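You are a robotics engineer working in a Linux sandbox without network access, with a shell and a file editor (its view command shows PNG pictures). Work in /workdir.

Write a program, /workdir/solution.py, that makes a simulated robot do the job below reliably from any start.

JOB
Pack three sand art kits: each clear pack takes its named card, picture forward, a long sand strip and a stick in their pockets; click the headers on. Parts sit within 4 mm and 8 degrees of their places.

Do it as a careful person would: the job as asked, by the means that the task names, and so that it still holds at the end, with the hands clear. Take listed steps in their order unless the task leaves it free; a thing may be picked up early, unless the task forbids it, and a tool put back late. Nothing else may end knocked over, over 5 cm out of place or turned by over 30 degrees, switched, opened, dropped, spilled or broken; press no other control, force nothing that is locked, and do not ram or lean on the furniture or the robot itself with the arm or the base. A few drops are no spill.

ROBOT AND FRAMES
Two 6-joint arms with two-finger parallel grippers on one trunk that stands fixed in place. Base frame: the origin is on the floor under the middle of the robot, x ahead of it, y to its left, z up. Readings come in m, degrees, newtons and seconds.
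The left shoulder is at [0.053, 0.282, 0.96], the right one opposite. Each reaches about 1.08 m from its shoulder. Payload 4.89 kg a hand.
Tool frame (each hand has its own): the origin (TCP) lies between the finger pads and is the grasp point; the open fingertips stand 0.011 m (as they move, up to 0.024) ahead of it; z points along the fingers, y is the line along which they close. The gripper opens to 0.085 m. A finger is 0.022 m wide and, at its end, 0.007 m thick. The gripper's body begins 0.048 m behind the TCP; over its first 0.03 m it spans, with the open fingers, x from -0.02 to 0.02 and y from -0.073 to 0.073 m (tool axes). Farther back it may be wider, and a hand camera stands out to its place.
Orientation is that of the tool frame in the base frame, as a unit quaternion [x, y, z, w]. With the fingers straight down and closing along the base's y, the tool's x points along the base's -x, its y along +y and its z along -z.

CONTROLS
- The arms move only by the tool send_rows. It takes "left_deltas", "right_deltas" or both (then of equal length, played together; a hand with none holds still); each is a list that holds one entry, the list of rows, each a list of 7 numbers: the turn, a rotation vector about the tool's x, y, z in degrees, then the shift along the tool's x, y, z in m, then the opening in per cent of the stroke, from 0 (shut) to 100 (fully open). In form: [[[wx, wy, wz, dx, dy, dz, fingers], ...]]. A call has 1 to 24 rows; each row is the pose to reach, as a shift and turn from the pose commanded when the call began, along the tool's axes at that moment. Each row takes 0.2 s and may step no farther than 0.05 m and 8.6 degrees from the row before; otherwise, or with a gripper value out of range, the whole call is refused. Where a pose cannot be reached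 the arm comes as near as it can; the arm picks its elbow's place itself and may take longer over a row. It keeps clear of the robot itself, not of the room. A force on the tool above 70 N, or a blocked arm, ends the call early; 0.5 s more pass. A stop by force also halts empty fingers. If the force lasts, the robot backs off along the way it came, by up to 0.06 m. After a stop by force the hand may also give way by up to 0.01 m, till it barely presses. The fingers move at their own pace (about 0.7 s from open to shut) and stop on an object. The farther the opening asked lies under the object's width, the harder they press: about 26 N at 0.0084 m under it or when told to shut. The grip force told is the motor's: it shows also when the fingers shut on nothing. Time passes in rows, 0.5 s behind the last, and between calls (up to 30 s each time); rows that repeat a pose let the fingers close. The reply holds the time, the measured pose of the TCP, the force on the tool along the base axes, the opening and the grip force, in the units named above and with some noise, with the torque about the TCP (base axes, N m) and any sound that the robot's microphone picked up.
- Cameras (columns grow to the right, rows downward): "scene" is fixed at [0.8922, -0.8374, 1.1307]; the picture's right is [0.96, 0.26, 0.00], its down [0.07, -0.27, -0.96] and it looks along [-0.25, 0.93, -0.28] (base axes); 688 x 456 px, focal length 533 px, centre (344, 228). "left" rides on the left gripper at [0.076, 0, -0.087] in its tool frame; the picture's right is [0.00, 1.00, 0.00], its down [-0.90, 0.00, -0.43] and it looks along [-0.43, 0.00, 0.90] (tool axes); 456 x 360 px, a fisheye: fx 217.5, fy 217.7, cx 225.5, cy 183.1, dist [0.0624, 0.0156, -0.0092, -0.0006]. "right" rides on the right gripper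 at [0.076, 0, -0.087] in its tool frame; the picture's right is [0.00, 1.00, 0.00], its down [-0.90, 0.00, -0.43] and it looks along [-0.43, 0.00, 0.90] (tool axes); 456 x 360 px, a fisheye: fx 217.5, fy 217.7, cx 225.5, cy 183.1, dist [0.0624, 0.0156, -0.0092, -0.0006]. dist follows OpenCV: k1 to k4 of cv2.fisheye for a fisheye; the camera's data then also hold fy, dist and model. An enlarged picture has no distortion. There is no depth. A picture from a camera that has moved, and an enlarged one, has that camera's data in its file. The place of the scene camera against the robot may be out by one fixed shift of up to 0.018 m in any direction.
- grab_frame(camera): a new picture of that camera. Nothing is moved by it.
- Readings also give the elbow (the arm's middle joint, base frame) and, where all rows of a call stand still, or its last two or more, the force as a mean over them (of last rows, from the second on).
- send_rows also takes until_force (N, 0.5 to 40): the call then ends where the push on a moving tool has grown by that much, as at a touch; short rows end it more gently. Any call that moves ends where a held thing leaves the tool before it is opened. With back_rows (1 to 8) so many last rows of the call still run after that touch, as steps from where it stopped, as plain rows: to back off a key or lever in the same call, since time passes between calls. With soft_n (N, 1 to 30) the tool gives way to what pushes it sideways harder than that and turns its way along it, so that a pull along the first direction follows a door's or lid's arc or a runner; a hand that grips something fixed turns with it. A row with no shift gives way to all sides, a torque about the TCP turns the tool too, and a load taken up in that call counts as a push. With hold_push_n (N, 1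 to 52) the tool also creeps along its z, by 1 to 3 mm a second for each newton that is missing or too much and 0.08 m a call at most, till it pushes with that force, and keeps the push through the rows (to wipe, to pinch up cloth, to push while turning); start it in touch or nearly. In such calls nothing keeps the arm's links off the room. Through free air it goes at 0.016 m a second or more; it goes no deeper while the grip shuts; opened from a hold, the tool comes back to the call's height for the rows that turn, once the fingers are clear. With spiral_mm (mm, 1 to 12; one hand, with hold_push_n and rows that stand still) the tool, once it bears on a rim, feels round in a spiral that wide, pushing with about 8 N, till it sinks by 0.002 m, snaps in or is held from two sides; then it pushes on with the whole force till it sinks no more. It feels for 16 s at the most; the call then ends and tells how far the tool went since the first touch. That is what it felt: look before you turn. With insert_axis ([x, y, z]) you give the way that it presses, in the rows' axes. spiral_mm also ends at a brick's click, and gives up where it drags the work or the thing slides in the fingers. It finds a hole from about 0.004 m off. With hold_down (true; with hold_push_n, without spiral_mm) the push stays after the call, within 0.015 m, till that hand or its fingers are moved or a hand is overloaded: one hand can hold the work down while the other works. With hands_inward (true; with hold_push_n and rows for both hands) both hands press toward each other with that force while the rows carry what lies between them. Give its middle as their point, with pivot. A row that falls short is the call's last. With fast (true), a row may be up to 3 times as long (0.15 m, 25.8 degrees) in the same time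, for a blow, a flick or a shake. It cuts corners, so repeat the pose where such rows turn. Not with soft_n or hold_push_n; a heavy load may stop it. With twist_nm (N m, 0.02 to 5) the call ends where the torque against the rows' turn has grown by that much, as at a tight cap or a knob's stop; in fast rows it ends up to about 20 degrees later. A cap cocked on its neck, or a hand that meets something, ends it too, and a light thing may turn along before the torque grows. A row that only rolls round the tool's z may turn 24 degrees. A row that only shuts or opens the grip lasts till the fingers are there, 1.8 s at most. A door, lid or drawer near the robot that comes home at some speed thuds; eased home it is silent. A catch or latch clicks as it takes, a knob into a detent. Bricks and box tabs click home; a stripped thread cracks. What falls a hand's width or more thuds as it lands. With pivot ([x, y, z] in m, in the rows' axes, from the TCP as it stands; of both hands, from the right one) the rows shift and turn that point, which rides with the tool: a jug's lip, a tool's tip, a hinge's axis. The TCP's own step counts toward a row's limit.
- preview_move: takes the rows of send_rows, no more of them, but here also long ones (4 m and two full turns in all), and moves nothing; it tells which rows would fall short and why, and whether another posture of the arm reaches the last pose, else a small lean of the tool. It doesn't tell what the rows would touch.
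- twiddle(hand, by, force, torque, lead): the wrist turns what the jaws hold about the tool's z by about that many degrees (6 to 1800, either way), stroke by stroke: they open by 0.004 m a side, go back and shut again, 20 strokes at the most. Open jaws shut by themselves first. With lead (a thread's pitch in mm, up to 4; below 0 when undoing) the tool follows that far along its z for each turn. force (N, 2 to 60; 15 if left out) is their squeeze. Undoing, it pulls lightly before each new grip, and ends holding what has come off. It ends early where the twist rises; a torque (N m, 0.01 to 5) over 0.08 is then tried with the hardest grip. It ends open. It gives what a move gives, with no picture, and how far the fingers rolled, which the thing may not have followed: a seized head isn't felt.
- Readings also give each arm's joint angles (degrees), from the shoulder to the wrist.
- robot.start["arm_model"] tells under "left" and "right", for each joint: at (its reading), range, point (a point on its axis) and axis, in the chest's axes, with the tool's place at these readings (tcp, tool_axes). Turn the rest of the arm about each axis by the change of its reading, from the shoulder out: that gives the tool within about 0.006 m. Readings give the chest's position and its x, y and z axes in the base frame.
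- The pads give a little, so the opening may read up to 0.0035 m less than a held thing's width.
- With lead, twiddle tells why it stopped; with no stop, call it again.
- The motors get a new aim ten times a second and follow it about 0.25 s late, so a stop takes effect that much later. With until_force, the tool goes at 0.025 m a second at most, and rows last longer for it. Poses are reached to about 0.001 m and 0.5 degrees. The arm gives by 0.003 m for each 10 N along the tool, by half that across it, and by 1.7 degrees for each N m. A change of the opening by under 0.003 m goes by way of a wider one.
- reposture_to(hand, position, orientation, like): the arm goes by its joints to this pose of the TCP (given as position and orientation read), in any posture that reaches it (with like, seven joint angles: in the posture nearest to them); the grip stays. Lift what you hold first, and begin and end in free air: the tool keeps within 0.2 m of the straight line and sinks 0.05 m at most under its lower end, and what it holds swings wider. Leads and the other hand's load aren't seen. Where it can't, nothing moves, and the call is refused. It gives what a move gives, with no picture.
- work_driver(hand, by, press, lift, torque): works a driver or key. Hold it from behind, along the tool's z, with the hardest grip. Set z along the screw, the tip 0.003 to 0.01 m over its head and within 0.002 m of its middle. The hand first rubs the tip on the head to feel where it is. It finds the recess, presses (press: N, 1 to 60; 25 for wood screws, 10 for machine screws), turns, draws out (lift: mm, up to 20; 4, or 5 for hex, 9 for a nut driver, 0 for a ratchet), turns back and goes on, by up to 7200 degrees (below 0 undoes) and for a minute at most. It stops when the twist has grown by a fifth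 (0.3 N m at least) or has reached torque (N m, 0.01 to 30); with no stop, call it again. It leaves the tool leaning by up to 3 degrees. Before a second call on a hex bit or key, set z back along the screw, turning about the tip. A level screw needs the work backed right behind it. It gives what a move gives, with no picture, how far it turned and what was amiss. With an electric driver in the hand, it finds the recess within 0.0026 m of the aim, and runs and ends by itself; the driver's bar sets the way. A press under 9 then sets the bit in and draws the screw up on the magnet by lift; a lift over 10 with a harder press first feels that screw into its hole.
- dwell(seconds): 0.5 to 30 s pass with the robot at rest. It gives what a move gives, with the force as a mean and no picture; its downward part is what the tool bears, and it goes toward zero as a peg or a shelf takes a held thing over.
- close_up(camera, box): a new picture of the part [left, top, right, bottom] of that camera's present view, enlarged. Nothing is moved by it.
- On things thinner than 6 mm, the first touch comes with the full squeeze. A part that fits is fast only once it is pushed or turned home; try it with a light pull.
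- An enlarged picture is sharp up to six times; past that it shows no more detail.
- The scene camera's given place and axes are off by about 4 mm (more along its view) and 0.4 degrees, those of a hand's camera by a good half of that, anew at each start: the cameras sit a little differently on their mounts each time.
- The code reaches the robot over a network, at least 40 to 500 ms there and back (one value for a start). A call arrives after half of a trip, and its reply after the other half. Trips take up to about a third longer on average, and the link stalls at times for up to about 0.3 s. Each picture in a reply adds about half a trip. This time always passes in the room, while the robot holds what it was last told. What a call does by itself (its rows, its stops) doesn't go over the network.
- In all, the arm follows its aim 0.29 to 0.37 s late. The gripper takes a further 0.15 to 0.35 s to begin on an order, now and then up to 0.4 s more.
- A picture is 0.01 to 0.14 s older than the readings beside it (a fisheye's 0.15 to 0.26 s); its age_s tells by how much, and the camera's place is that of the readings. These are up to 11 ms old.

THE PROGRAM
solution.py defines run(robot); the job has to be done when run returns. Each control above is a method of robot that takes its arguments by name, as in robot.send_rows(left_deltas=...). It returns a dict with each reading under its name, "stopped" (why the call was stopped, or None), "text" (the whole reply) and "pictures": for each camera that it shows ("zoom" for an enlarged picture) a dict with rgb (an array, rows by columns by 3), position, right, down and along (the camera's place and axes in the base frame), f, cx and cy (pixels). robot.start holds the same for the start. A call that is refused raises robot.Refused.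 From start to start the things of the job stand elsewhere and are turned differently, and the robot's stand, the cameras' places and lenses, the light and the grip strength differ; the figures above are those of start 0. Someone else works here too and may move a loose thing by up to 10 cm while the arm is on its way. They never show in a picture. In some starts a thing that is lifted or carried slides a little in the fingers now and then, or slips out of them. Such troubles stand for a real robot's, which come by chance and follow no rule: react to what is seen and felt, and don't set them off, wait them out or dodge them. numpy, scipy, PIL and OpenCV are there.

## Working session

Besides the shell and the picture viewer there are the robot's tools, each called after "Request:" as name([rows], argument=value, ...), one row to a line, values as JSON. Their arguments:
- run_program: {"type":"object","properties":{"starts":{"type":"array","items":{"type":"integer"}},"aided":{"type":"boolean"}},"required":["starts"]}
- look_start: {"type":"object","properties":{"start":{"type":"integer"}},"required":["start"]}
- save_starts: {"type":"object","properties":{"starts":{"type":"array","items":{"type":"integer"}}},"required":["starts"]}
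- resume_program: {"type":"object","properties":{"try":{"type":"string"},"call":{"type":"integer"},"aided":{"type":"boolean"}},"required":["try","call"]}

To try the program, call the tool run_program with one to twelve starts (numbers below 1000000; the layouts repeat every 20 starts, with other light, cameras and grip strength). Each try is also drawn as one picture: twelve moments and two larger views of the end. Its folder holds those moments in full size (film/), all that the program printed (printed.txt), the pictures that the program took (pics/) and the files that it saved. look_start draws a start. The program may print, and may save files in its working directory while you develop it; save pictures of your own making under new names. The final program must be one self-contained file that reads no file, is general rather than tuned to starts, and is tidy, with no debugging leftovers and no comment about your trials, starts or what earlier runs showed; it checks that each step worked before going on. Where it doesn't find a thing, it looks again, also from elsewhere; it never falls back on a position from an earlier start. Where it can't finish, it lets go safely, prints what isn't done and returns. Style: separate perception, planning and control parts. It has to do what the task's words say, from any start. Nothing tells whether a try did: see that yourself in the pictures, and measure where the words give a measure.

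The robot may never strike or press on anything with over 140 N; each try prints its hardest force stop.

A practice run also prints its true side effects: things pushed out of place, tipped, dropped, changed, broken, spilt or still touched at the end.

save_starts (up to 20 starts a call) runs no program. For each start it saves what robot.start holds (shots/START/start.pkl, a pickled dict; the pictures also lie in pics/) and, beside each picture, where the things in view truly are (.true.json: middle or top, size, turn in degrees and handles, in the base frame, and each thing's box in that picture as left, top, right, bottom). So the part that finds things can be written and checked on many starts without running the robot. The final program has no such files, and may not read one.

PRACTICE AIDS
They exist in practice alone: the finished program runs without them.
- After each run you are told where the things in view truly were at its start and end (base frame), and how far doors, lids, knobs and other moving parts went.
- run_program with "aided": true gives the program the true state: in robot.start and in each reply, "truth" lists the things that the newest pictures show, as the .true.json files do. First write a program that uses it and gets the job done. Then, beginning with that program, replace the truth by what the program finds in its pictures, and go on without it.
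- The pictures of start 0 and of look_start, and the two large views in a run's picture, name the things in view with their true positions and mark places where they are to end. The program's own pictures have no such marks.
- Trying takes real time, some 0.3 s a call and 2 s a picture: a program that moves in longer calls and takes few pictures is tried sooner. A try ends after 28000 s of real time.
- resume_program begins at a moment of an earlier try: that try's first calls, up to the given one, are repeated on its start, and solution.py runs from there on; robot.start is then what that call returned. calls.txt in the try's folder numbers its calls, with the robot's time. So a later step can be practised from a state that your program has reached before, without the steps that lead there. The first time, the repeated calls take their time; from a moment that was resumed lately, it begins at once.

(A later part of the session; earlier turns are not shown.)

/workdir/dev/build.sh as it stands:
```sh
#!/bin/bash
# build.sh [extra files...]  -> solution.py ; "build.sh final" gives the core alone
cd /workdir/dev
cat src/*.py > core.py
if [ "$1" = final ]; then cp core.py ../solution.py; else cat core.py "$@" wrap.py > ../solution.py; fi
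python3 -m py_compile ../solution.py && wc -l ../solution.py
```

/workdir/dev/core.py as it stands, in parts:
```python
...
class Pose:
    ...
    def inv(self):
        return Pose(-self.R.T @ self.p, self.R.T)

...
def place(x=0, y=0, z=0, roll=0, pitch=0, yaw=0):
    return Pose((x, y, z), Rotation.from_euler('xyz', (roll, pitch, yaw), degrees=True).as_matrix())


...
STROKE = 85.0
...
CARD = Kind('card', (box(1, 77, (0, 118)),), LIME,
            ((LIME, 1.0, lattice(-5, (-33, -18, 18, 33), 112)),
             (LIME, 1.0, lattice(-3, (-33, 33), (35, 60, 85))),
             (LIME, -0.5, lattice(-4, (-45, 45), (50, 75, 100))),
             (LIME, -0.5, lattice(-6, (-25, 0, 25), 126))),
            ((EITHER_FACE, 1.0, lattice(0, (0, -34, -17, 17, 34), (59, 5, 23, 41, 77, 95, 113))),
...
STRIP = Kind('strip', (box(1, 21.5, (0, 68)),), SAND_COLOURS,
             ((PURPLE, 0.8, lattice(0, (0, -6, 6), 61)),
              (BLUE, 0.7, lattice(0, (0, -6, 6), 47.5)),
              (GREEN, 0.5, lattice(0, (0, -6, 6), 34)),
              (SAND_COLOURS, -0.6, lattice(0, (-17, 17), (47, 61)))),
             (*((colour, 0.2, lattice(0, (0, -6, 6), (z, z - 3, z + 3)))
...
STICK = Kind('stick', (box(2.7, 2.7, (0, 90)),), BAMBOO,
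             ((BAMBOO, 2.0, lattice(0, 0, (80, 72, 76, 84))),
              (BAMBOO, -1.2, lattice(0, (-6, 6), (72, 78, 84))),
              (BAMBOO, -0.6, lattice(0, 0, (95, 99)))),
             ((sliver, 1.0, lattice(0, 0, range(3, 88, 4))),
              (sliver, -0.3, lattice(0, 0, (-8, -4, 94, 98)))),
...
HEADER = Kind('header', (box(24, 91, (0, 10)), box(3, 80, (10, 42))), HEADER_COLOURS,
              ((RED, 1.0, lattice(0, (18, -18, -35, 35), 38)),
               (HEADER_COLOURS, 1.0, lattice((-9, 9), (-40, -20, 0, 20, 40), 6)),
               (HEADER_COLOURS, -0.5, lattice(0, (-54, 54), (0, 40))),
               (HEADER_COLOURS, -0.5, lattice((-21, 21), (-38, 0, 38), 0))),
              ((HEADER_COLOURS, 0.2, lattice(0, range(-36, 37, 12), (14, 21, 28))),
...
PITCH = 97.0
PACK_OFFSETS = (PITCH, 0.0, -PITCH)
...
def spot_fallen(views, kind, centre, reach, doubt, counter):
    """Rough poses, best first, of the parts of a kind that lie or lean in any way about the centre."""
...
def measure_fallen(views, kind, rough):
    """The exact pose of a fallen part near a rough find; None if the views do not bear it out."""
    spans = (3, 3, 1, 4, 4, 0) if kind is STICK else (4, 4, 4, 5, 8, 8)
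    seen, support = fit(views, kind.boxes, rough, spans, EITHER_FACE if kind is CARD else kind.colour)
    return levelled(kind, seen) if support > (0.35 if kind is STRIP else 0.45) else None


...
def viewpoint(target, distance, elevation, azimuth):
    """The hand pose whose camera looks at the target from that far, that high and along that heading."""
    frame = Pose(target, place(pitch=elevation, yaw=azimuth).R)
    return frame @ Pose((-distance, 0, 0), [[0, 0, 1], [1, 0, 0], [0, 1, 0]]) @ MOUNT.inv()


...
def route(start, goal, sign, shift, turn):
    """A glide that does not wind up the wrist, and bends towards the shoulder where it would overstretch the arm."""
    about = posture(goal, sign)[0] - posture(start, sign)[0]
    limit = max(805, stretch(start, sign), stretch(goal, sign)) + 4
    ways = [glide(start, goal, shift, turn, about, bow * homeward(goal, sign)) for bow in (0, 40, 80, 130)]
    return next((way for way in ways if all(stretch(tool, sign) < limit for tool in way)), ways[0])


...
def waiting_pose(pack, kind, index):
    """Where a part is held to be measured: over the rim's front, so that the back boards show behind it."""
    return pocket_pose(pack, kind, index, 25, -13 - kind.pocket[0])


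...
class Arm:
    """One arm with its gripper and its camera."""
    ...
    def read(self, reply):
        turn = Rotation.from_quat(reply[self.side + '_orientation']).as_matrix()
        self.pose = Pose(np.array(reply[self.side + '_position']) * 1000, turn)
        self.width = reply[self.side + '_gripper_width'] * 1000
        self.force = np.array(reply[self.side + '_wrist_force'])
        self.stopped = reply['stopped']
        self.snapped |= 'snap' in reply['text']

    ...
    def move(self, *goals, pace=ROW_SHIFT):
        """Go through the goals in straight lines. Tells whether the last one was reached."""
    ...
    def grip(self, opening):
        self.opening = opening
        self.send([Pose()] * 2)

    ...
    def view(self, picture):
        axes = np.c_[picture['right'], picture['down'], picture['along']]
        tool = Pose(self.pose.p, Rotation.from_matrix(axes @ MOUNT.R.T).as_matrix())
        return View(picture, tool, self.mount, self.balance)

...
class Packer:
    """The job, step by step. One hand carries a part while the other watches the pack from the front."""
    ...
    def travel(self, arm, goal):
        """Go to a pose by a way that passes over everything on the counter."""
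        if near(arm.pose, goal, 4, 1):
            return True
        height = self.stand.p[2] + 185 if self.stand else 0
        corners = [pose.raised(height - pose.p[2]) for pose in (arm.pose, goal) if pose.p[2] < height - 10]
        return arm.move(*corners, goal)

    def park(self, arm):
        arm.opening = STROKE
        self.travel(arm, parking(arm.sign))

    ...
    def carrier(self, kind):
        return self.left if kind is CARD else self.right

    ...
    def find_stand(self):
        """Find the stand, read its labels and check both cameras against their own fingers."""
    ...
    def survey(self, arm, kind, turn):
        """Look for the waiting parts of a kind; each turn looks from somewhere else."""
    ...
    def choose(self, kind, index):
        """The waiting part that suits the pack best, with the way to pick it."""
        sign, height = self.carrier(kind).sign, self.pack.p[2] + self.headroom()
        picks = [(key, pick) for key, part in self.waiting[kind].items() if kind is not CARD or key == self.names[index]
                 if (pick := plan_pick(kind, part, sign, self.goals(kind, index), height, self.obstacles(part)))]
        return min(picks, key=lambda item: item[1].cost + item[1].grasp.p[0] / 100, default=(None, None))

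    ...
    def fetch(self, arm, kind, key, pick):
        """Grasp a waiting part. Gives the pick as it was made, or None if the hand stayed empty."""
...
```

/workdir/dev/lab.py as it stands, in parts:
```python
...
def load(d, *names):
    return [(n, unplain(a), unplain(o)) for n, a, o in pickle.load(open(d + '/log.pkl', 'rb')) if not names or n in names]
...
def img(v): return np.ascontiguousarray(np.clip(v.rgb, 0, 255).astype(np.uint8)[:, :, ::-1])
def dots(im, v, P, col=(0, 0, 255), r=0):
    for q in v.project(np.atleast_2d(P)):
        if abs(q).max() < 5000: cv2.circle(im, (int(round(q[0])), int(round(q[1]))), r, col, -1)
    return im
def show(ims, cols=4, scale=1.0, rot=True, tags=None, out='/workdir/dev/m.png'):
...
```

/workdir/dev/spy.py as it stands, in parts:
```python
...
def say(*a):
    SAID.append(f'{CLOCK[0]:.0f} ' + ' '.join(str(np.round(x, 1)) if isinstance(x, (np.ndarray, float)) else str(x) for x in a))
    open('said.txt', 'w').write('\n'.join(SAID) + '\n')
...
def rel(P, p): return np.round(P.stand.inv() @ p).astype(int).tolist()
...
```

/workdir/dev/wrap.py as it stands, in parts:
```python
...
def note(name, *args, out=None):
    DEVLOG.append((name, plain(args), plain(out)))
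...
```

```bash
cd /workdir; cat > dev/drops_only.py <<'E'
# practice harness: where do parts end when they are let go on the way?
import random
_send = Arm.send
def send(self, steps, openings=None, **options):
    at = getattr(self, 'drop_at', None)
    if at is None or at >= len(steps):
        if at is not None: self.drop_at -= len(steps)
        return _send(self, steps, openings, **options)
    self.drop_at = None
    self.dropped_at = self.pose @ steps[at]
    steps = (steps + steps[-1:] * 3)[:min(at + 4, 24)]
    _send(self, steps, [self.drop_open if k >= at else 0 for k in range(len(steps))], **options)
    self.grip(0); self.stopped = 'drop'
Arm.send = send
def lane(pack, kind, index, hold, sign, height, x, lean):
    ends = sign * 1.8 * PITCH, PACK_OFFSETS[index] + kind.pocket[1]
    return [pack @ place(x, y, height, pitch=lean + 2) @ hold for y in ends]
def run(robot):
    P = Packer(robot); P.find_stand()
    rnd = random.Random(int(abs(robot.start['left_wrist_force'][0] * 1e4) + P.stand.p[0] * 1000 + robot.start['left_position'][0] * 1e4))
    note('stand', P.stand, P.pack)
    for kind in (HEADER, CARD, STRIP, STICK)[::-1]:
        arm = P.carrier(kind)
        P.waiting[kind] = P.survey(arm, kind, 0)
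        seen = [p @ kind.middle for p in P.waiting[kind].values()]
        for index in (0, 1, 2):
            key, planned = P.choose(kind, index)
            if not planned: continue
            rest = {k: v for k, v in P.waiting[kind].items() if k != key}
            pick = P.fetch(arm, kind, key, planned)
            P.waiting[kind] = rest
            if not pick: continue
            lean = 0 if kind is HEADER else rnd.choice((0, 10))
            legs = [pick.way[1], *lane(P.pack, kind, index, pick.hold, arm.sign, 25, -52 if kind is HEADER else -45, lean), waiting_pose(P.pack, kind, index) @ pick.hold]
            arm.move(pick.way[0], pace=10); arm.move(pick.way[1])
            n = sum(len(route(a, b, arm.sign, 40, 7)) + 2 for a, b in zip(legs, legs[1:]))
            arm.drop_at, arm.drop_open, arm.dropped_at = rnd.randrange(0, n - 4), kind.thickness + 10, None
            for leg in legs[1:]:
                if not arm.move(leg): break
            arm.drop_at = None
            if arm.dropped_at is None: arm.dropped_at = arm.pose; arm.grip(20)
            foot = rel(P, (arm.dropped_at @ pick.hold.inv()).p)
            arm.opening = STROKE
            new = []
            for target, el in (((-50, foot[1], -27), 60), ((60, foot[1], -27), 85)):
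                P.travel(arm, viewpoint(P.stand @ target, 420, el, 0))
                r = robot.grab_frame(camera=arm.side)
                new = [t for t in r.get('truth', []) if kind.name in t['name'] and all(np.linalg.norm(np.array(t['centre']) * 1000 - p) > 12 for p in seen)]
                if new: break
            seen += [np.array(t['centre']) * 1000 for t in new]
            say('DROP', kind.name, 'lean', lean, 'from', foot[:2], [(rel(P, np.array(t['centre']) * 1000), round(t['yaw']), t['tilt']) for t in new])
            note('drop', kind, r.get('truth'), arm.view(r['pictures'][arm.side]))
    P.park(P.left); P.park(P.right)
E
dev/build.sh spy.py drops_only.py
```

```text
1885 ../solution.py
```

Request:
run_program(starts=[400,401,404,407,408,409,412,413,415,416], aided=true)

```text
start 400: the program ran to its end; ended at 394 s after 174 calls; force stops 0; side effects: kit header on the floor; kit stick on the floor; picture: runs/030_start400/film.png
truly, at the start (base frame, m): fish card middle [0.759, 0.42, 0.824], turned -90.0 degrees; car card middle [0.815, 0.342, 0.824], turned -90.0 degrees; deer card middle [0.703, 0.498, 0.824], turned -90.0 degrees; long sand strip middle [0.702, -0.095, 0.798], turned -90.0 degrees; long bamboo stick middle [0.704, -0.139, 0.809], turned -90.0 degrees; long sand strip middle [0.762, -0.095, 0.798], turned -90.0 degrees; long bamboo stick middle [0.764, -0.139, 0.809], turned -90.0 degrees; long sand strip middle [0.822, -0.095, 0.798], turned -90.0 degrees; long bamboo stick middle [0.824, -0.139, 0.809], turned -90.0 degrees; red header middle [0.881, -0.175, 0.781], turned -116.0 degrees; red header middle [0.893, -0.309, 0.781], turned 95.0 degrees; red header middle [0.756, -0.225, 0.781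], turned 57.0 degrees; clear triple pack middle [0.756, 0.115, 0.829], turned -90.0 degrees
truly, at the end (base frame, m): fish card middle [0.759, 0.312, 0.774], turned -90.0 degrees; car card middle [0.733, 0.177, 0.82], turned -90.0 degrees; deer card middle [0.729, 0.231, 0.816], turned -92.0 degrees; long sand strip middle [0.684, 0.074, 0.763], turned -14.0 degrees; long bamboo stick middle [0.663, -0.073, 0.762], turned 99.0 degrees; long sand strip middle [0.685, 0.147, 0.763], turned -71.0 degrees; long sand strip middle [0.715, 0.028, 0.781], turned -101.0 degrees; red header middle [0.253, 0.291, 0.008], turned 160.0 degrees; red header middle [0.904, -0.095, 0.769], turned 119.0 degrees; red header middle [0.733, -0.142, 0.805], turned 74.0 degrees; clear triple pack middle [0.758, 0.115, 0.829], turned -90.0 degrees

start 401: the program ran to its end; ended at 367 s after 174 calls; force stops 0; side effects: kit card fish on the floor; kit stick on the floor; picture: runs/030_start401/film.png
truly, at the start (base frame, m): fish card middle [0.709, 0.42, 0.824], turned -90.0 degrees; car card middle [0.765, 0.342, 0.824], turned -90.0 degrees; deer card middle [0.653, 0.498, 0.824], turned -90.0 degrees; long sand strip middle [0.652, -0.095, 0.798], turned -90.0 degrees; long bamboo stick middle [0.654, -0.139, 0.809], turned -90.0 degrees; long sand strip middle [0.712, -0.095, 0.798], turned -90.0 degrees; long bamboo stick middle [0.714, -0.139, 0.809], turned -90.0 degrees; long sand strip middle [0.772, -0.095, 0.798], turned -90.0 degrees; long bamboo stick middle [0.774, -0.139, 0.809], turned -90.0 degrees; red header middle [0.709, -0.244, 0.781], turned -24.0 degrees; red header middle [0.803, -0.346, 0.781], turned -48.0 degrees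; red header middle [0.833, -0.208, 0.781], turned 83.0 degrees; clear triple pack middle [0.706, 0.115, 0.829], turned -90.0 degrees; large usb plug middle [0.905, 0.304, 0.763], turned -90.0 degrees; small usb plug middle [0.796, 0.077, 0.763], turned -30.0 degrees; usb lead middle [0.903, 0.133, 0.762]
truly, at the end (base frame, m): fish card middle [0.577, 0.299, 0.001], turned -86.0 degrees; car card middle [0.631, 0.2, 0.764], turned 177.0 degrees; deer card middle [0.617, 0.125, 0.767], turned -179.0 degrees; long sand strip middle [0.654, -0.047, 0.776], turned 0.0 degrees; long sand strip middle [0.606, 0.002, 0.763], turned -45.0 degrees; long bamboo stick middle [0.666, -0.126, 0.785], turned 99.0 degrees; red header middle [0.645, -0.21, 0.781], turned -24.0 degrees; red header middle [0.654, 0.045, 0.783], turned -98.0 degrees; red header middle [0.927, -0.197, 0.783], turned 85.0 degrees; clear triple pack middle [0.708, 0.115, 0.829], turned -90.0 degrees

start 404: the program ran to its end; ended at 394 s after 176 calls; force stops 0; side effects: kit card deer on the floor; kit stick on the floor; picture: runs/030_start404/film.png
truly, at the start (base frame, m): fish card middle [0.809, 0.32, 0.824], turned -90.0 degrees; car card middle [0.865, 0.242, 0.824], turned -90.0 degrees; deer card middle [0.753, 0.398, 0.824], turned -90.0 degrees; long sand strip middle [0.752, -0.195, 0.798], turned -90.0 degrees; long bamboo stick middle [0.754, -0.239, 0.809], turned -90.0 degrees; long sand strip middle [0.812, -0.195, 0.798], turned -90.0 degrees; long bamboo stick middle [0.814, -0.239, 0.809], turned -90.0 degrees; long sand strip middle [0.872, -0.195, 0.798], turned -90.0 degrees; long bamboo stick middle [0.874, -0.239, 0.809], turned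 -90.0 degrees; red header middle [0.851, -0.415, 0.781], turned 3.0 degrees; red header middle [0.943, -0.106, 0.781], turned -18.0 degrees; red header middle [0.873, -0.298, 0.781], turned -137.0 degrees; clear triple pack middle [0.806, 0.015, 0.829], turned -90.0 degrees
truly, at the end (base frame, m): fish card middle [0.793, 0.223, 0.766], turned -99.0 degrees; car card middle [0.774, 0.075, 0.791], turned -179.0 degrees; deer card middle [0.589, 0.31, 0.001], turned -91.0 degrees; long sand strip middle [0.726, -0.155, 0.763], turned -99.0 degrees; long bamboo stick middle [0.741, 0.124, 0.761], turned 156.0 degrees; long sand strip middle [0.717, 0.041, 0.763], turned -108.0 degrees; long bamboo stick middle [0.68, -0.05, 0.001], turned 61.0 degrees; long sand strip middle [0.736, -0.048, 0.763], turned -83.0 degrees; long bamboo stick middle [0.725, -0.114, 0.761], turned -73.0 degrees; red header middle [0.707, -0.089, 0.769], turned -12.0 degrees; red header middle [0.743, -0.1, 0.785], turned -85.0 degrees; red header middle [0.739, -0.033, 0.78], turned -67.0 degrees

start 407: the program ran to its end; ended at 387 s after 177 calls; force stops 0; side effects: kit strip on the floor; picture: runs/030_start407/film.png
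truly, at the start (base frame, m): fish card middle [0.809, 0.37, 0.824], turned -90.0 degrees; car card middle [0.865, 0.292, 0.824], turned -90.0 degrees; deer card middle [0.753, 0.448, 0.824], turned -90.0 degrees; long sand strip middle [0.752, -0.145, 0.798], turned -90.0 degrees; long bamboo stick middle [0.754, -0.189, 0.809], turned -90.0 degrees; long sand strip middle [0.812, -0.145, 0.798], turned -90.0 degrees; long bamboo stick middle [0.814, -0.189, 0.809], turned -90.0 degrees; long sand strip middle [0.872, -0.145, 0.798], turned -90.0 degrees; long bamboo stick middle [0.874, -0.189, 0.809], turned -90.0 degrees; red header middle [0.727, -0.031, 0.781], turned 120.0 degrees; red header middle [0.803, -0.428, 0.781], turned -66.0 degrees; red header middle [0.909, -0.305, 0.781], turned 120.0 degrees; clear triple pack middle [0.806, 0.065, 0.829], turned -90.0 degrees
truly, at the end (base frame, m): fish card middle [0.782, 0.154, 0.817], turned -89.0 degrees; car card middle [0.7, 0.245, 0.762], turned -88.0 degrees; deer card middle [0.817, 0.277, 0.775], turned -89.0 degrees; long sand strip middle [0.787, 0.109, 0.789], turned -180.0 degrees; long bamboo stick middle [0.751, 0.125, 0.761], turned -177.0 degrees; long sand strip middle [0.739, 0.038, 0.763], turned 154.0 degrees; long bamboo stick middle [0.77, -0.073, 0.761], turned 14.0 degrees; long bamboo stick middle [0.772, 0.015, 0.761], turned -6.0 degrees; red header middle [0.736, -0.019, 0.771], turned -115.0 degrees; red header middle [0.778, -0.273, 0.781], turned -77.0 degrees; red header middle [0.883, -0.275, 0.768], turned -134.0 degrees

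start 408: the program ran to its end; ended at 371 s after 176 calls; force stops 0; side effects: kit header on the floor; picture: runs/030_start408/film.png
truly, at the start (base frame, m): fish card middle [0.759, 0.32, 0.824], turned -90.0 degrees; car card middle [0.815, 0.242, 0.824], turned -90.0 degrees; deer card middle [0.703, 0.398, 0.824], turned -90.0 degrees; long sand strip middle [0.702, -0.195, 0.798], turned -90.0 degrees; long bamboo stick middle [0.704, -0.239, 0.809], turned -90.0 degrees; long sand strip middle [0.762, -0.195, 0.798], turned -90.0 degrees; long bamboo stick middle [0.764, -0.239, 0.809], turned -90.0 degrees; long sand strip middle [0.822, -0.195, 0.798], turned -90.0 degrees; long bamboo stick middle [0.824, -0.239, 0.809], turned -90.0 degrees; red header middle [0.726, -0.321, 0.781], turned 11.0 degrees; red header middle [0.728, -0.449, 0.781], turned 137.0 degrees; red header middle [0.883, -0.391, 0.781], turned -119.0 degrees; clear triple pack middle [0.756, 0.015, 0.829], turned -90.0 degrees
truly, at the end (base frame, m): fish card middle [0.735, 0.111, 0.818], turned -90.0 degrees; car card middle [0.733, 0.008, 0.817], turned -87.0 degrees; deer card middle [0.689, 0.238, 0.766], turned -148.0 degrees; long sand strip middle [0.647, -0.047, 0.763], turned -162.0 degrees; long bamboo stick middle [0.717, -0.034, 0.761], turned 9.0 degrees; long sand strip middle [0.704, -0.088, 0.763], turned -176.0 degrees; long sand strip middle [0.679, -0.062, 0.766], turned 3.0 degrees; long bamboo stick middle [0.651, -0.154, 0.761], turned -66.0 degrees; red header middle [0.663, 0.141, 0.768], turned 143.0 degrees; red header middle [0.547, -0.08, 0.008], turned 89.0 degrees; red header middle [0.704, -0.096, 0.789], turned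 -90.0 degrees; bottle middle [0.77, 0.611, 0.778], turned 180.0 degrees

start 409: the program ran to its end; ended at 384 s after 176 calls; force stops 0; side effects: kit header on the floor; picture: runs/030_start409/film.png
truly, at the start (base frame, m): fish card middle [0.659, 0.27, 0.824], turned -90.0 degrees; car card middle [0.715, 0.192, 0.824], turned -90.0 degrees; deer card middle [0.603, 0.348, 0.824], turned -90.0 degrees; long sand strip middle [0.602, -0.245, 0.798], turned -90.0 degrees; long bamboo stick middle [0.604, -0.289, 0.809], turned -90.0 degrees; long sand strip middle [0.662, -0.245, 0.798], turned -90.0 degrees; long bamboo stick middle [0.664, -0.289, 0.809], turned -90.0 degrees; long sand strip middle [0.722, -0.245, 0.798], turned -90.0 degrees; long bamboo stick middle [0.724, -0.289, 0.809], turned -90.0 degrees; red header middle [0.778, -0.204, 0.781], turned 122.0 degrees; red header middle [0.649, -0.437, 0.781], turned -53.0 degrees; red header middle [0.785, -0.453, 0.781], turned 88.0 degrees; clear triple pack middle [0.656, -0.035, 0.829], turned -90.0 degrees; green mat middle [0.898, -0.364, 0.761]; small usb plug middle [0.746, -0.073, 0.763], turned -30.0 degrees; large usb plug middle [0.855, 0.154, 0.763], turned -90.0 degrees
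truly, at the end (base frame, m): fish card middle [0.654, 0.222, 0.78], turned -85.0 degrees; car card middle [0.613, 0.056, 0.779], turned -176.0 degrees; deer card middle [0.604, 0.348, 0.824], turned -90.0 degrees; long sand strip middle [0.604, -0.148, 0.763], turned 1.0 degrees; long bamboo stick middle [0.648, -0.266, 0.785], turned -54.0 degrees; long sand strip middle [0.548, -0.013, 0.763], turned -86.0 degrees; long bamboo stick middle [0.62, -0.025, 0.761], turned -176.0 degrees; long sand strip middle [0.628, -0.205, 0.763], turned -98.0 degrees; long bamboo stick middle [0.677, -0.198, 0.787], turned 153.0 degrees; red header middle [0.604, -0.084, 0.77], turned 87.0 degrees; red header middle [0.027, -1.067, 0.008], turned -9.0 degrees; red header middle [0.905, -0.444, 0.783], turned 94.0 degrees; bottle middle [0.67, 0.561, 0.778], turned 180.0 degrees; bottle middle [0.76, 0.551, 0.778], turned -90.0 degrees

start 412: the program ran to its end; ended at 344 s after 167 calls; force stops 0; side effects: kit card car on the floor; picture: runs/030_start412/film.png
truly, at the start (base frame, m): fish card middle [0.759, 0.27, 0.824], turned -90.0 degrees; car card middle [0.815, 0.192, 0.824], turned -90.0 degrees; deer card middle [0.703, 0.348, 0.824], turned -90.0 degrees; long sand strip middle [0.702, -0.245, 0.798], turned -90.0 degrees; long bamboo stick middle [0.704, -0.289, 0.809], turned -90.0 degrees; long sand strip middle [0.762, -0.245, 0.798], turned -90.0 degrees; long bamboo stick middle [0.764, -0.289, 0.809], turned -90.0 degrees; long sand strip middle [0.822, -0.245, 0.798], turned -90.0 degrees; long bamboo stick middle [0.824, -0.289, 0.809], turned -90.0 degrees; red header middle [0.699, -0.389, 0.781], turned -88.0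 degrees; red header middle [0.827, -0.37, 0.781], turned -3.0 degrees; red header middle [0.844, -0.454, 0.781], turned -115.0 degrees; clear triple pack middle [0.756, -0.035, 0.829], turned -90.0 degrees
truly, at the end (base frame, m): fish card middle [0.659, 0.044, 0.761], turned -8.0 degrees; car card middle [0.572, -0.165, 0.001], turned 179.0 degrees; deer card middle [0.699, -0.049, 0.775], turned -2.0 degrees; long sand strip middle [0.667, -0.172, 0.767], turned -96.0 degrees; long bamboo stick middle [0.694, -0.171, 0.761], turned -1.0 degrees; long sand strip middle [0.703, -0.142, 0.767], turned -160.0 degrees; long bamboo stick middle [0.741, -0.216, 0.761], turned 89.0 degrees; long sand strip middle [0.761, -0.209, 0.772], turned -82.0 degrees; long bamboo stick middle [0.672, -0.187, 0.763], turned -131.0 degrees; red header middle [0.665, 0.043, 0.769], turned 166.0 degrees; red header middle [0.889, -0.384, 0.782], turned 3.0 degrees; red header middle [0.848, -0.457, 0.781], turned -120.0 degrees; bottle middle [0.77, 0.561, 0.778], turned 180.0 degrees

start 413: the program ran to its end; ended at 301 s after 147 calls; force stops 0; side effects: kit card fish on the floor; kit card deer on the floor; kit strip on the floor; kit strip on the floor; picture: runs/030_start413/film.png
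truly, at the start (base frame, m): fish card middle [0.759, 0.22, 0.824], turned -90.0 degrees; car card middle [0.815, 0.142, 0.824], turned -90.0 degrees; deer card middle [0.703, 0.298, 0.824], turned -90.0 degrees; long sand strip middle [0.702, -0.295, 0.798], turned -90.0 degrees; long bamboo stick middle [0.704, -0.339, 0.809], turned -90.0 degrees; long sand strip middle [0.762, -0.295, 0.798], turned -90.0 degrees; long bamboo stick middle [0.764, -0.339, 0.809], turned -90.0 degrees; long sand strip middle [0.822, -0.295, 0.798], turned -90.0 degrees; long bamboo stick middle [0.824, -0.339, 0.809], turned -90.0 degrees; red header middle [0.695, -0.432, 0.781], turned -89.0 degrees; red header middle [0.763, -0.432, 0.781], turned -87.0 degrees; red header middle [0.848, -0.474, 0.781], turned 66.0 degrees; clear triple pack middle [0.756, -0.085, 0.829], turned -90.0 degrees
truly, at the end (base frame, m): fish card middle [0.764, -0.014, 0.004], turned -92.0 degrees; car card middle [0.681, 0.191, 0.765], turned -171.0 degrees; deer card middle [0.533, 0.281, 0.001], turned -136.0 degrees; long sand strip middle [0.703, 0.026, 0.003], turned 132.0 degrees; long bamboo stick middle [0.712, -0.154, 0.762], turned -164.0 degrees; long sand strip middle [0.678, -0.071, 0.763], turned -48.0 degrees; long bamboo stick middle [0.764, -0.339, 0.809], turned -90.0 degrees; long sand strip middle [1.058, -0.362, 0.003], turned 13.0 degrees; long bamboo stick middle [0.824, -0.339, 0.809], turned -90.0 degrees; red header middle [0.685, -0.119, 0.771], turned 62.0 degrees; red header middle [0.71, -0.416, 0.781], turned -86.0 degrees; red header middle [0.699, -0.203, 0.781], turned -89.0 degrees; bottle middle [0.77, 0.511, 0.778], turned 180.0 degrees; bottle middle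 [0.86, 0.501, 0.778], turned -90.0 degrees
truly, parts that move: yellow tray right inner wall turns from 90 (shut) to 0 (open) degrees: 0 at the start, 0 to 0 on the way, 0 at the end

start 415: the program ran to its end; ended at 353 s after 169 calls; force stops 0; side effects: kit stick on the floor; kit header on the floor; picture: runs/030_start415/film.png
truly, at the start (base frame, m): fish card middle [0.809, 0.27, 0.824], turned -90.0 degrees; car card middle [0.865, 0.192, 0.824], turned -90.0 degrees; deer card middle [0.753, 0.348, 0.824], turned -90.0 degrees; long sand strip middle [0.752, -0.245, 0.798], turned -90.0 degrees; long bamboo stick middle [0.754, -0.289, 0.809], turned -90.0 degrees; long sand strip middle [0.812, -0.245, 0.798], turned -90.0 degrees; long bamboo stick middle [0.814, -0.289, 0.809], turned -90.0 degrees; long sand strip middle [0.872, -0.245, 0.798], turned -90.0 degrees; long bamboo stick middle [0.874, -0.289, 0.809], turned -90.0 degrees; red header middle [0.849, -0.466, 0.781], turned 71.0 degrees; red header middle [0.929, -0.165, 0.781], turned 19.0 degrees; red header middle [0.756, -0.132, 0.781], turned -98.0 degrees; clear triple pack middle [0.806, -0.035, 0.829], turned -90.0 degrees
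truly, at the end (base frame, m): fish card middle [0.71, 0.156, 0.763], turned -137.0 degrees; car card middle [0.747, 0.094, 0.776], turned -9.0 degrees; deer card middle [0.733, 0.042, 0.773], turned 3.0 degrees; long sand strip middle [0.733, -0.19, 0.763], turned -91.0 degrees; long bamboo stick middle [0.8, -0.206, 0.761], turned -89.0 degrees; long sand strip middle [0.691, -0.127, 0.763], turned 154.0 degrees; long bamboo stick middle [0.764, -0.036, 0.761], turned -7.0 degrees; long sand strip middle [0.764, -0.207, 0.788], turned 106.0 degrees; red header middle [0.857, -0.377, 0.781], turned 73.0 degrees; red header middle [0.858, -0.267, 0.792], turned 38.0 degrees; red header middle [0.419, -0.248, 0.008], turned -95.0 degrees; bottle middle [0.82, 0.561, 0.778], turned 180.0 degrees
truly, parts that move: yellow tray right inner wall turns from 90 (shut) to 0 (open) degrees: 0 at the start, 0 to 0 on the way, 0 at the end

start 416: the program ran to its end; ended at 439 s after 216 calls; force stops 0; side effects: kit card fish on the floor; kit card deer on the floor; kit strip on the floor; kit strip on the floor; picture: runs/030_start416/film.png
truly, at the start (base frame, m): fish card middle [0.859, 0.32, 0.824], turned -90.0 degrees; car card middle [0.915, 0.242, 0.824], turned -90.0 degrees; deer card middle [0.803, 0.398, 0.824], turned -90.0 degrees; long sand strip middle [0.802, -0.195, 0.798], turned -90.0 degrees; long bamboo stick middle [0.804, -0.239, 0.809], turned -90.0 degrees; long sand strip middle [0.862, -0.195, 0.798], turned -90.0 degrees; long bamboo stick middle [0.864, -0.239, 0.809], turned -90.0 degrees; long sand strip middle [0.922, -0.195, 0.798], turned -90.0 degrees; long bamboo stick middle [0.924, -0.239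, 0.809], turned -90.0 degrees; red header middle [0.922, -0.412, 0.781], turned 95.0 degrees; red header middle [0.849, -0.407, 0.781], turned -87.0 degrees; red header middle [0.791, -0.369, 0.781], turned -108.0 degrees
truly, at the end (base frame, m): fish card middle [0.687, 0.165, 0.001], turned 72.0 degrees; car card middle [0.832, 0.094, 0.817], turned -88.0 degrees; deer card middle [0.646, 0.245, 0.001], turned -83.0 degrees; long sand strip middle [0.646, -0.143, 0.003], turned -8.0 degrees; long bamboo stick middle [0.758, -0.061, 0.761], turned -168.0 degrees; long sand strip middle [0.791, 0.016, 0.763], turned -89.0 degrees; long bamboo stick middle [0.784, -0.14, 0.761], turned 48.0 degrees; long sand strip middle [0.713, -0.087, 0.003], turned -102.0 degrees; red header middle [0.775, -0.155, 0.78], turned 22.0 degrees; red header middle [0.795, -0.076, 0.781], turned -102.0 degrees; red header middle [0.8, 0.117, 0.781], turned -90.0 degrees
truly, parts that move: yellow tray right inner wall turns from 90 (shut) to 0 (open) degrees: 0 at the start, 0 to 0 on the way, 0 at the end
```

```bash
cd /workdir; grep -h DROP runs/030*/said.txt | python3 -c "
import sys,re,collections
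R=collections.defaultdict(list)
for l in sys.stdin:
    w=l.split(); v=[int(x) for x in re.findall(r'-?\d+',l[l.index('from'):])]
    lane='lane' if abs(v[1])<180 else 'way'
    R[(w[2],w[4],lane)].append('F' if len(v)<5 or v[4]<-100 else str(v[2])+('' if lane=='lane' else f'({v[0]})'))
for k in sorted(R): print(k,' '.join(R[k]))
"
```

```text
('card', '0', 'lane') F -88 -44 -95 F F -73 F
('card', '0', 'way') F 10(-50) -75(-22) F F
('card', '10', 'lane') -25 -27 -76 -2 -14 -25 -107 -23 -23 -62 F -52 -58 -96 -24
('card', '10', 'way') 4(-36) -3(-8)
('header', '0', 'lane') F -62 -86 -100 -64 -71 -93 F -52 F -53 -91 -72 -47 50 F -56 -59 -80
('header', '0', 'way') -27(-22) 148(-8) 220(95) -29(-28) 76(57) 249(105) 135(-19)
('stick', '0', 'lane') -93 F -56 -47 -35 -105 -60 -78 -41 F -78
('stick', '0', 'way') F -51(-11)
('stick', '10', 'lane') -5 -78 -61 -54 -78 -38 -14 -50 -7
('stick', '10', 'way') -41(36) 56(-30) -19(-51) 12(-21) -61(-50) -8(-3)
('strip', '0', 'lane') -59 -30 -68 -59 -86 F -76 -52 -52 -100 -62 F -60 -42 -73 -107
('strip', '10', 'lane') -71 -37 -100 -69 -20 -68 -92 -58 -79 -36 -64 -88
('strip', '10', 'way') -35(28) -15(28)
```

```bash
cd /workdir/dev; cat tf.py; cat dslide.py | head -40; cat tp.py; cat mkposes.py
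```

```text
exec(open('/workdir/dev/ds.py').read())
import time
src=open('/workdir/dev/src/1_perception.py').read()
a=src.index('def spot_fallen'); b=src.index('def levelled')
exec(src[a:b].replace("@ Pose(-kind.middle))","@ Pose(-kind.middle)); found[-1].score=score[k]"))
_fit=fit; SUP=[]
def fit(*a,**k):
    o=_fit(*a,**k); SUP.append(o[1]); return o
for tag,kind,views,centre,T,st in cases(sys.argv[1].split(','),sys.argv[2:] or ('019','022','023')):
    found=spot_fallen(views,kind,centre,30,0.3,st.p[2]-27); txt=''
    t=min(T,key=lambda t:np.linalg.norm(np.array(t['centre'])*1000-centre),default=None)
    c=np.array(t['centre'])*1000 if t and np.linalg.norm(np.array(t['centre'])*1000-centre)<45 else None
    for r in found[:3]:
        SUP.clear(); m=measure_fallen(views,kind,r) or r
        txt+=f" | {r.score:.2f} {max(SUP):.2f} {(m@kind.middle-(c if c is not None else st.p)).round().astype(int).tolist()} {np.degrees(np.arccos(m.R[2,2])):.0f}"
    print(tag,len(views),t['tilt'] if c is not None else '--',txt)
exec(open('/workdir/dev/tp.py').read().split("if __name__")[0])
src=open('/workdir/dev/src/2_planning.py').read(); a=src.index('def plan_slide'); b=src.index('def showing_poses')
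t=src[a:b].replace("                break\n","                WHY.append(f'{azimuth-stand.coords()[5]:.0f}:{count}'+'o'*bool(outward)+'c'*bool(gap(moved, cores) == 0)+'u'*bool(tool.p[2] > before.p[2] + 1)+'f'*(not is_free(tool))); break\n")
exec(t)
for f in ('card,header','strip,stick'):
  for n,name,p,R,sp,sR in pickle.load(open(f'/workdir/dev/poses_{f}.pkl','rb')):
    if n not in sys.argv[1:]: continue
    kind=globals()[name.upper()]; part=Pose(p,R); pk=packer(Pose(sp,sR),kind,2,kind is not STRIP)
    for sign in (1,-1):
        WHY=[]; s=plan_slide(kind,part,sign,pk.stand,pk.meeting_place()[2],pk.obstacles())
        print(n,name,sp[:2].round(),(pk.stand.inv()@part@kind.middle).round(),sign,len(list(plan_pinches(kind,part,sign,pk.meeting_place()[2],pk.obstacles()))),' '.join(WHY),s and (round(s[0]),s[2][:2].round()))
exec(open('/workdir/dev/lab.py').read())
import time
class A:
    def __init__(s,sign): s.sign=sign
def packer(st,kind,index,sticks=True):
    pk=Packer.__new__(Packer); pk.stand=st; pk.pack=st@PACK_IN_STAND; pk.left,pk.right=A(1),A(-1)
    pk.block=st@place(6,-210,-23); pk.rails=[st@place(x,y,-22) for x,y in ((3,305),(59,227),(-53,383))]
    pk.waiting={k:{} for k in KINDS}; pk.pinched=[]; pk.names=['fish','car','deer']
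    pk.done={(k,i) for k in KINDS[:KINDS.index(kind)] for i in range(3)}|{(kind,i) for i in range(3) if i!=index}
    if not sticks: pk.done|={(STICK,i) for i in range(3)}
    return pk
if __name__=='__main__':
  for n,name,p,R,sp,sR in pickle.load(open(f'/workdir/dev/poses_{sys.argv[1]}.pkl','rb')):
    kind=globals()[name.upper()]; part=Pose(p,R); pk=packer(Pose(sp,sR),kind,2,kind is not STRIP); t=time.time()
    direct=None
    if kind in (STRIP,HEADER) and part.R[2,2]>0.75:
        pk.waiting[kind]={0:part}; direct=pk.choose(kind,2)[1]; pk.waiting[kind]={}
    arm,pick=pk.choose_pinch(kind,part); txt=''
    if not pick and not direct:
        for sign in (1,-1):
            s=plan_slide(kind,part,sign,pk.stand,pk.meeting_place()[2],pk.obstacles())
            txt+=' | '+(f'{s[0]:.0f} {s[2][:2].round()} lean {np.degrees(np.arccos(-s[1].grasp.R[2,2])):.0f} head {heading(s[1].grasp):.0f}' if s else 'none')
    if txt or name=="card": print(n,name,(pk.stand.inv()@part@kind.middle).round().astype(int).tolist(),Rotation.from_matrix(R).as_euler('ZYZ',degrees=True).round().astype(int).tolist(),'direct' if direct else '',(arm.sign,round(pick.cost)) if pick else '',txt,round(time.time()-t,1))
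exec(open('/workdir/dev/ds.py').read())
out=[]
for tag,kind,views,centre,T,st in cases(sys.argv[1].split(','),sys.argv[2:] or ('019','022','023')):
    found=spot_fallen(views,kind,centre,30,0,st.p[2]-27)
    part=found and measure_fallen(views,kind,found[0])
    if part and not any(o[0][:3]==tag[:3] and o[1]==kind.name and np.linalg.norm(Pose(o[2],o[3])@kind.middle-part@kind.middle)<12 for o in out): out.append((tag,kind.name,part.p,part.R,st.p,st.R))
    elif not part: print('unfound',tag,kind.name)
pickle.dump(out,open(f'/workdir/dev/poses_{sys.argv[1]}.pkl','wb'))
```

```bash
cd /workdir/dev; cat ds.py; python3 - <<'E'
exec(open('lab.py').read())
ims=[];tags=[]
for d,kn,c in (('028_start304','card',(70,173,30)),('028_start307','card',(70,171,31)),('028_start301','stick',(63,-265,34)),('028_start307','stick',(4,-231,33)),('028_start307','strip',(-63,300,-18)),('028_start301','strip',(60,120,-23))):
    d='/workdir/runs/'+d
    st=load(d,'stand')[0][1][0]; c=st@np.array(c,float)
    L=[(a,o) for n,a,o in load(d,'spot_fallen') if a[1].name==kn and np.abs(a[2]-c)[:2].max()<a[3]+5]
    print(d[-3:],kn,[(a[3],len(a[0]),(st.inv()@a[2]).round().tolist(),len(o)) for a,o in L])
    if L:
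        for v in L[0][0][0][:3]: ims.append(dots(img(v),v,c,(255,0,255),2)); tags.append(d[-3:]+kn)
show(ims,6,0.5,tags=tags)
E
```

```text
# dataset of close looks at fallen parts: (tag, kind, views, centre, truth list, stand)
exec(open('/workdir/dev/lab.py').read())
def cases(kinds, pats=('019','022','023'), reach=30):
    for d in runs(*pats):
        raw=pickle.load(open(d+'/log.pkl','rb'))
        T=[];st=None;k=0
        for n,a,o in raw:
            if n=='stand': st=unplain(a[0])
            if n=='measure_stand' and o and st is None: st=unplain(o)
            if n=='drop' and isinstance(a[1],list): T=a[1]
            if n=='fallen' and a[0]['name'] in kinds and a[2] and reach==30:
                a=unplain(a); k+=1
                yield f'{d[-3:]}.{k}',a[0],a[2],np.r_[a[1][:2],a[3]['centre'][2]*1000],[a[3]],st
            if n=='spot_fallen' and a[3]==reach and a[1]['name'] in kinds:
                a=unplain(a); k+=1
                yield f'{d[-3:]}.{k}',a[1],a[0],a[2],[t for t in T if a[1].name in t['name']],st
304 card [(85, 3, [100.0, 150.0, -27.0], 0), (85, 3, [100.0, 150.0, -27.0], 1), (85, 3, [100.0, 150.0, -27.0], 2), (85, 3, [100.0, 150.0, -27.0], 2)]
307 card [(85, 3, [100.0, 150.0, -27.0], 0), (85, 3, [100.0, 150.0, -27.0], 1), (30, 3, [52.0, 188.0, 78.0], 0)]
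301 stick [(85, 3, [100.0, -300.0, -27.0], 1), (85, 3, [100.0, -300.0, -27.0], 1), (30, 3, [61.0, -267.0, 43.0], 0), (85, 3, [100.0, -300.0, -27.0], 4), (30, 3, [62.0, -268.0, 44.0], 1)]
307 stick [(85, 3, [-60.0, -150.0, -27.0], 0), (85, 3, [-60.0, -300.0, -27.0], 0), (85, 3, [-60.0, -150.0, -27.0], 3), (85, 3, [-60.0, -300.0, -27.0], 0)]
307 strip []
301 strip []
```

View /workdir/dev/m.png

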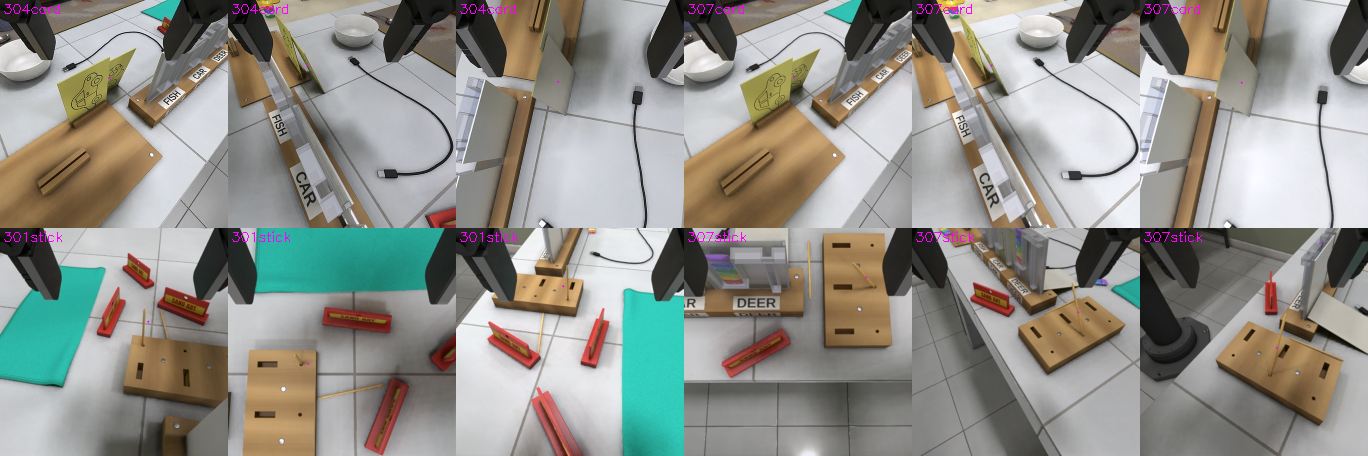

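```bash
cd /workdir/dev; python3 - <<'E'
exec(open('lab.py').read())
for d,kn,c in (('028_start301','stick',(63,-265,34)),('028_start307','stick',(4,-231,33))):
    d='/workdir/runs/'+d
    st=load(d,'stand')[0][1][0]; c=st@np.array(c,float)
    L=[(a,o) for n,a,o in load(d,'spot_parts') if a[1].name==kn and len(a[0])==2]
    for a,o in L[-2:]:
        f=spot_fallen(a[0],STICK,st@(6,-254,-27),85,0.18,st.p[2]-27)
        print(d[-3:],[((st.inv()@r@STICK.middle).round().tolist(), round(np.degrees(np.arccos(abs(r.R[2,2])))), bool(measure_fallen(a[0],STICK,r))) for r in f])
    for n,a,o in load(d,'measure_fallen','spot_fallen'):
        if n=='spot_fallen' and a[1] is STICK and a[3]==30 and np.linalg.norm(a[2]-c)<25:
            f=spot_fallen(a[0],STICK,a[2],30,0.3,st.p[2]-27)
            print('  close',len(o),[((st.inv()@r@STICK.middle).round().tolist(), round(np.degrees(np.arccos(abs(r.R[2,2])))),bool(measure_fallen(a[0],STICK,r))) for r in f[:2]])
E
cd ..; grep -h -B3 -A1 " short " runs/028_start304/said.txt | sed -E 's/ +/ /g' | cut -c1-170 | sed -n 8,40p
```

```text
301 [([82.0, -204.0, -6.0], 64, False), ([50.0, -214.0, 10.0], 66, False)]
301 [([79.0, -291.0, 62.0], 78, True), ([83.0, -203.0, -6.0], 64, True), ([49.0, -206.0, 11.0], 61, False)]
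  close 0 [([62.0, -266.0, 34.0], 18, False)]
  close 1 [([62.0, -265.0, 32.0], 19, False), ([59.0, -276.0, 67.0], 51, False)]
307 [([85.0, -212.0, -5.0], 59, True), ([3.0, -225.0, 44.0], 32, True), ([54.0, -201.0, 13.0], 63, False)]
307 [([4.0, -227.0, 39.0], 31, True), ([77.0, -205.0, -2.0], 62, True)]
628 take left True off [-0.4 -0. -0.6] 1.3 [-0.6 0.1 0. ]
630 ! left [868.4 243.8 936.3] 0.0 stopped in row 7 (left hand): the held thing left the tool; the commanded pose is now the measured one
630 short left [868.4 243.8 936.3 179.9 4.9 89.8] [868.1 244. 936. 180. 4.9 90. ]
634 NOT HELD left 1 [868.4 243.8 936.3] 0.0
--
648 choose card 1 0 [868, 237, 764, 0, -5, 0]
663 grip 3.3 [0.8 0.9 2.2]
663 take left True off [-0.5 -0.2 -1.9] 3.3 [0.8 0.9 2.2]
682 short left [ 806.5 17.1 1023.6 178.5 4.7 89.5] [ 806. 15.8 1016.7 178.8 4.3 89.7]
702 lined (0, 0) [ 0.6 -0.6 2.7 0. 0.2 0.2] slid [ 0.8 -0.9 0. -0.7 -0.3 0. ] pack [-2.5 -0.2]
--
900 SEARCH card [63, 222, 51] [-10.4 0.8 9.9]
900 PINCH PLAN left 47 76.5 [863.8 237.1 841.3 179.9 69.2 173. ]
924 take left True off [ 0.7 -0. 7.5] 76.4 [0.4 0. 0. ]
927 short left [842.5 240. 846.2 179.5 69.1 172.9] [836. 240.5 852. 179.9 69.2 173. ]
930 short left [ 828.3 241.5 1032.2 179.9 69.3 172.9] [ 836. 240.5 1026.6 179.9 69.2 173. ]
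974 IDENTIFY None
--
1061 ! left [914.2 108.4 775. ] 85.2 stopped in row 19 (left hand): the force on the tool changed by as much as was asked; the commanded pose now lies on the row's lin
1065 take left True off [-2. 0.5 -7.6] 76.4 [-1.8 0.2 5.4]
1070 ! left [913.2 122.6 969.7] 73.3 heard: thud | stopped in row 10 (left hand): the held thing left the tool; the commanded pose is now the measured one
1070 short left [ 913.2 122.6 969.7 -179.5 29.8 97.2] [ 911.6 122.1 1026.6 180. 30. 97. ]
1074 NOT HELD left 77.0 [912.8 122.4 969.8] 73.3
--
1237 take left True off [-0.4 0.3 0.4] 1.1 [ 1.7 -0.6 -0.3]
1240 INJECTED DROP at [755.4 404.1 969.8]
1244 grip 0.1 [ 0. 0.4 -0.5]
1244 short left [ 755.4 404.2 1038. -179.9 15.2 90.2] [ 755.3 403.8 1037.6 180. 14.9 90. ]
1248 NOT HELD left 1 [ 755.4 404.2 1038. ] 0.1
--
1356 take right True off [ 0.1 -0. 0.1] 5.5 [ 0.2 0.9 -0.6]
1358 INJECTED DROP at [ 751.3 -203.1 919.8]
1362 grip 0.1 [-0.6 -0.4 -1.2]
```

```bash
cd /workdir; awk '$1>=640 && $1<=990' runs/028_start304/said.txt | sed -E 's/ +/ /g' | cut -c1-150 | awk '!/lined/ || n++<3' | awk '!/sink/ || m++<3' | grep -v "! left" | head -24
```

```text
648 survey card 0 {'car': [868.0, 237.0, -0.0], 'deer': [757.0, 399.0, 0.0]}
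648 RESULT card standing
648 choose card 1 0 [868, 237, 764, 0, -5, 0]
663 grip 3.3 [0.8 0.9 2.2]
663 take left True off [-0.5 -0.2 -1.9] 3.3 [0.8 0.9 2.2]
682 short left [ 806.5 17.1 1023.6 178.5 4.7 89.5] [ 806. 15.8 1016.7 178.8 4.3 89.7]
702 lined (0, 0) [ 0.6 -0.6 2.7 0. 0.2 0.2] slid [ 0.8 -0.9 0. -0.7 -0.3 0. ] pack [-2.5 -0.2]
705 sink 9.0 -0.1 [0. 0.2 0.6] x 5.9
711 lined (0, 0) [ 0.3 -0.3 3.4 -0.2 -0.2 0.2] slid [ 0.1 0.2 -0.2 0.1 0. 0. ] pack [-3.2 -0.2]
714 sink 9.0 -0.0 [ 0.4 -0.1 -0.5] x 6.2
721 lined (-1, 0) [-0.9 0. 2.7 -0.2 -0.1 0.2] slid [ 0. 0. 0.1 -0. 0. 0. ] pack [-3.4 -0.2]
723 sink 9.0 -0.2 [0. 0.2 0.6] x 4.5
852 PUT BACK
859 survey header 0 {0: [873.0, -299.0, -47.0], 1: [851.0, -416.0, -87.0], 2: [943.0, -106.0, 72.0]}
879 strays card [100, 300, -27] 85 3 [[62, 219, 38]]
900 strays card [62, 219, 38] 30 3 [[63, 221, 50]]
900 SEARCH card [63, 222, 51] [-10.4 0.8 9.9]
900 PINCH PLAN left 47 76.5 [863.8 237.1 841.3 179.9 69.2 173. ]
924 take left True off [ 0.7 -0. 7.5] 76.4 [0.4 0. 0. ]
927 short left [842.5 240. 846.2 179.5 69.1 172.9] [836. 240.5 852. 179.9 69.2 173. ]
930 short left [ 828.3 241.5 1032.2 179.9 69.3 172.9] [ 836. 240.5 1026.6 179.9 69.2 173. ]
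974 IDENTIFY None
988 PUT BACK
```

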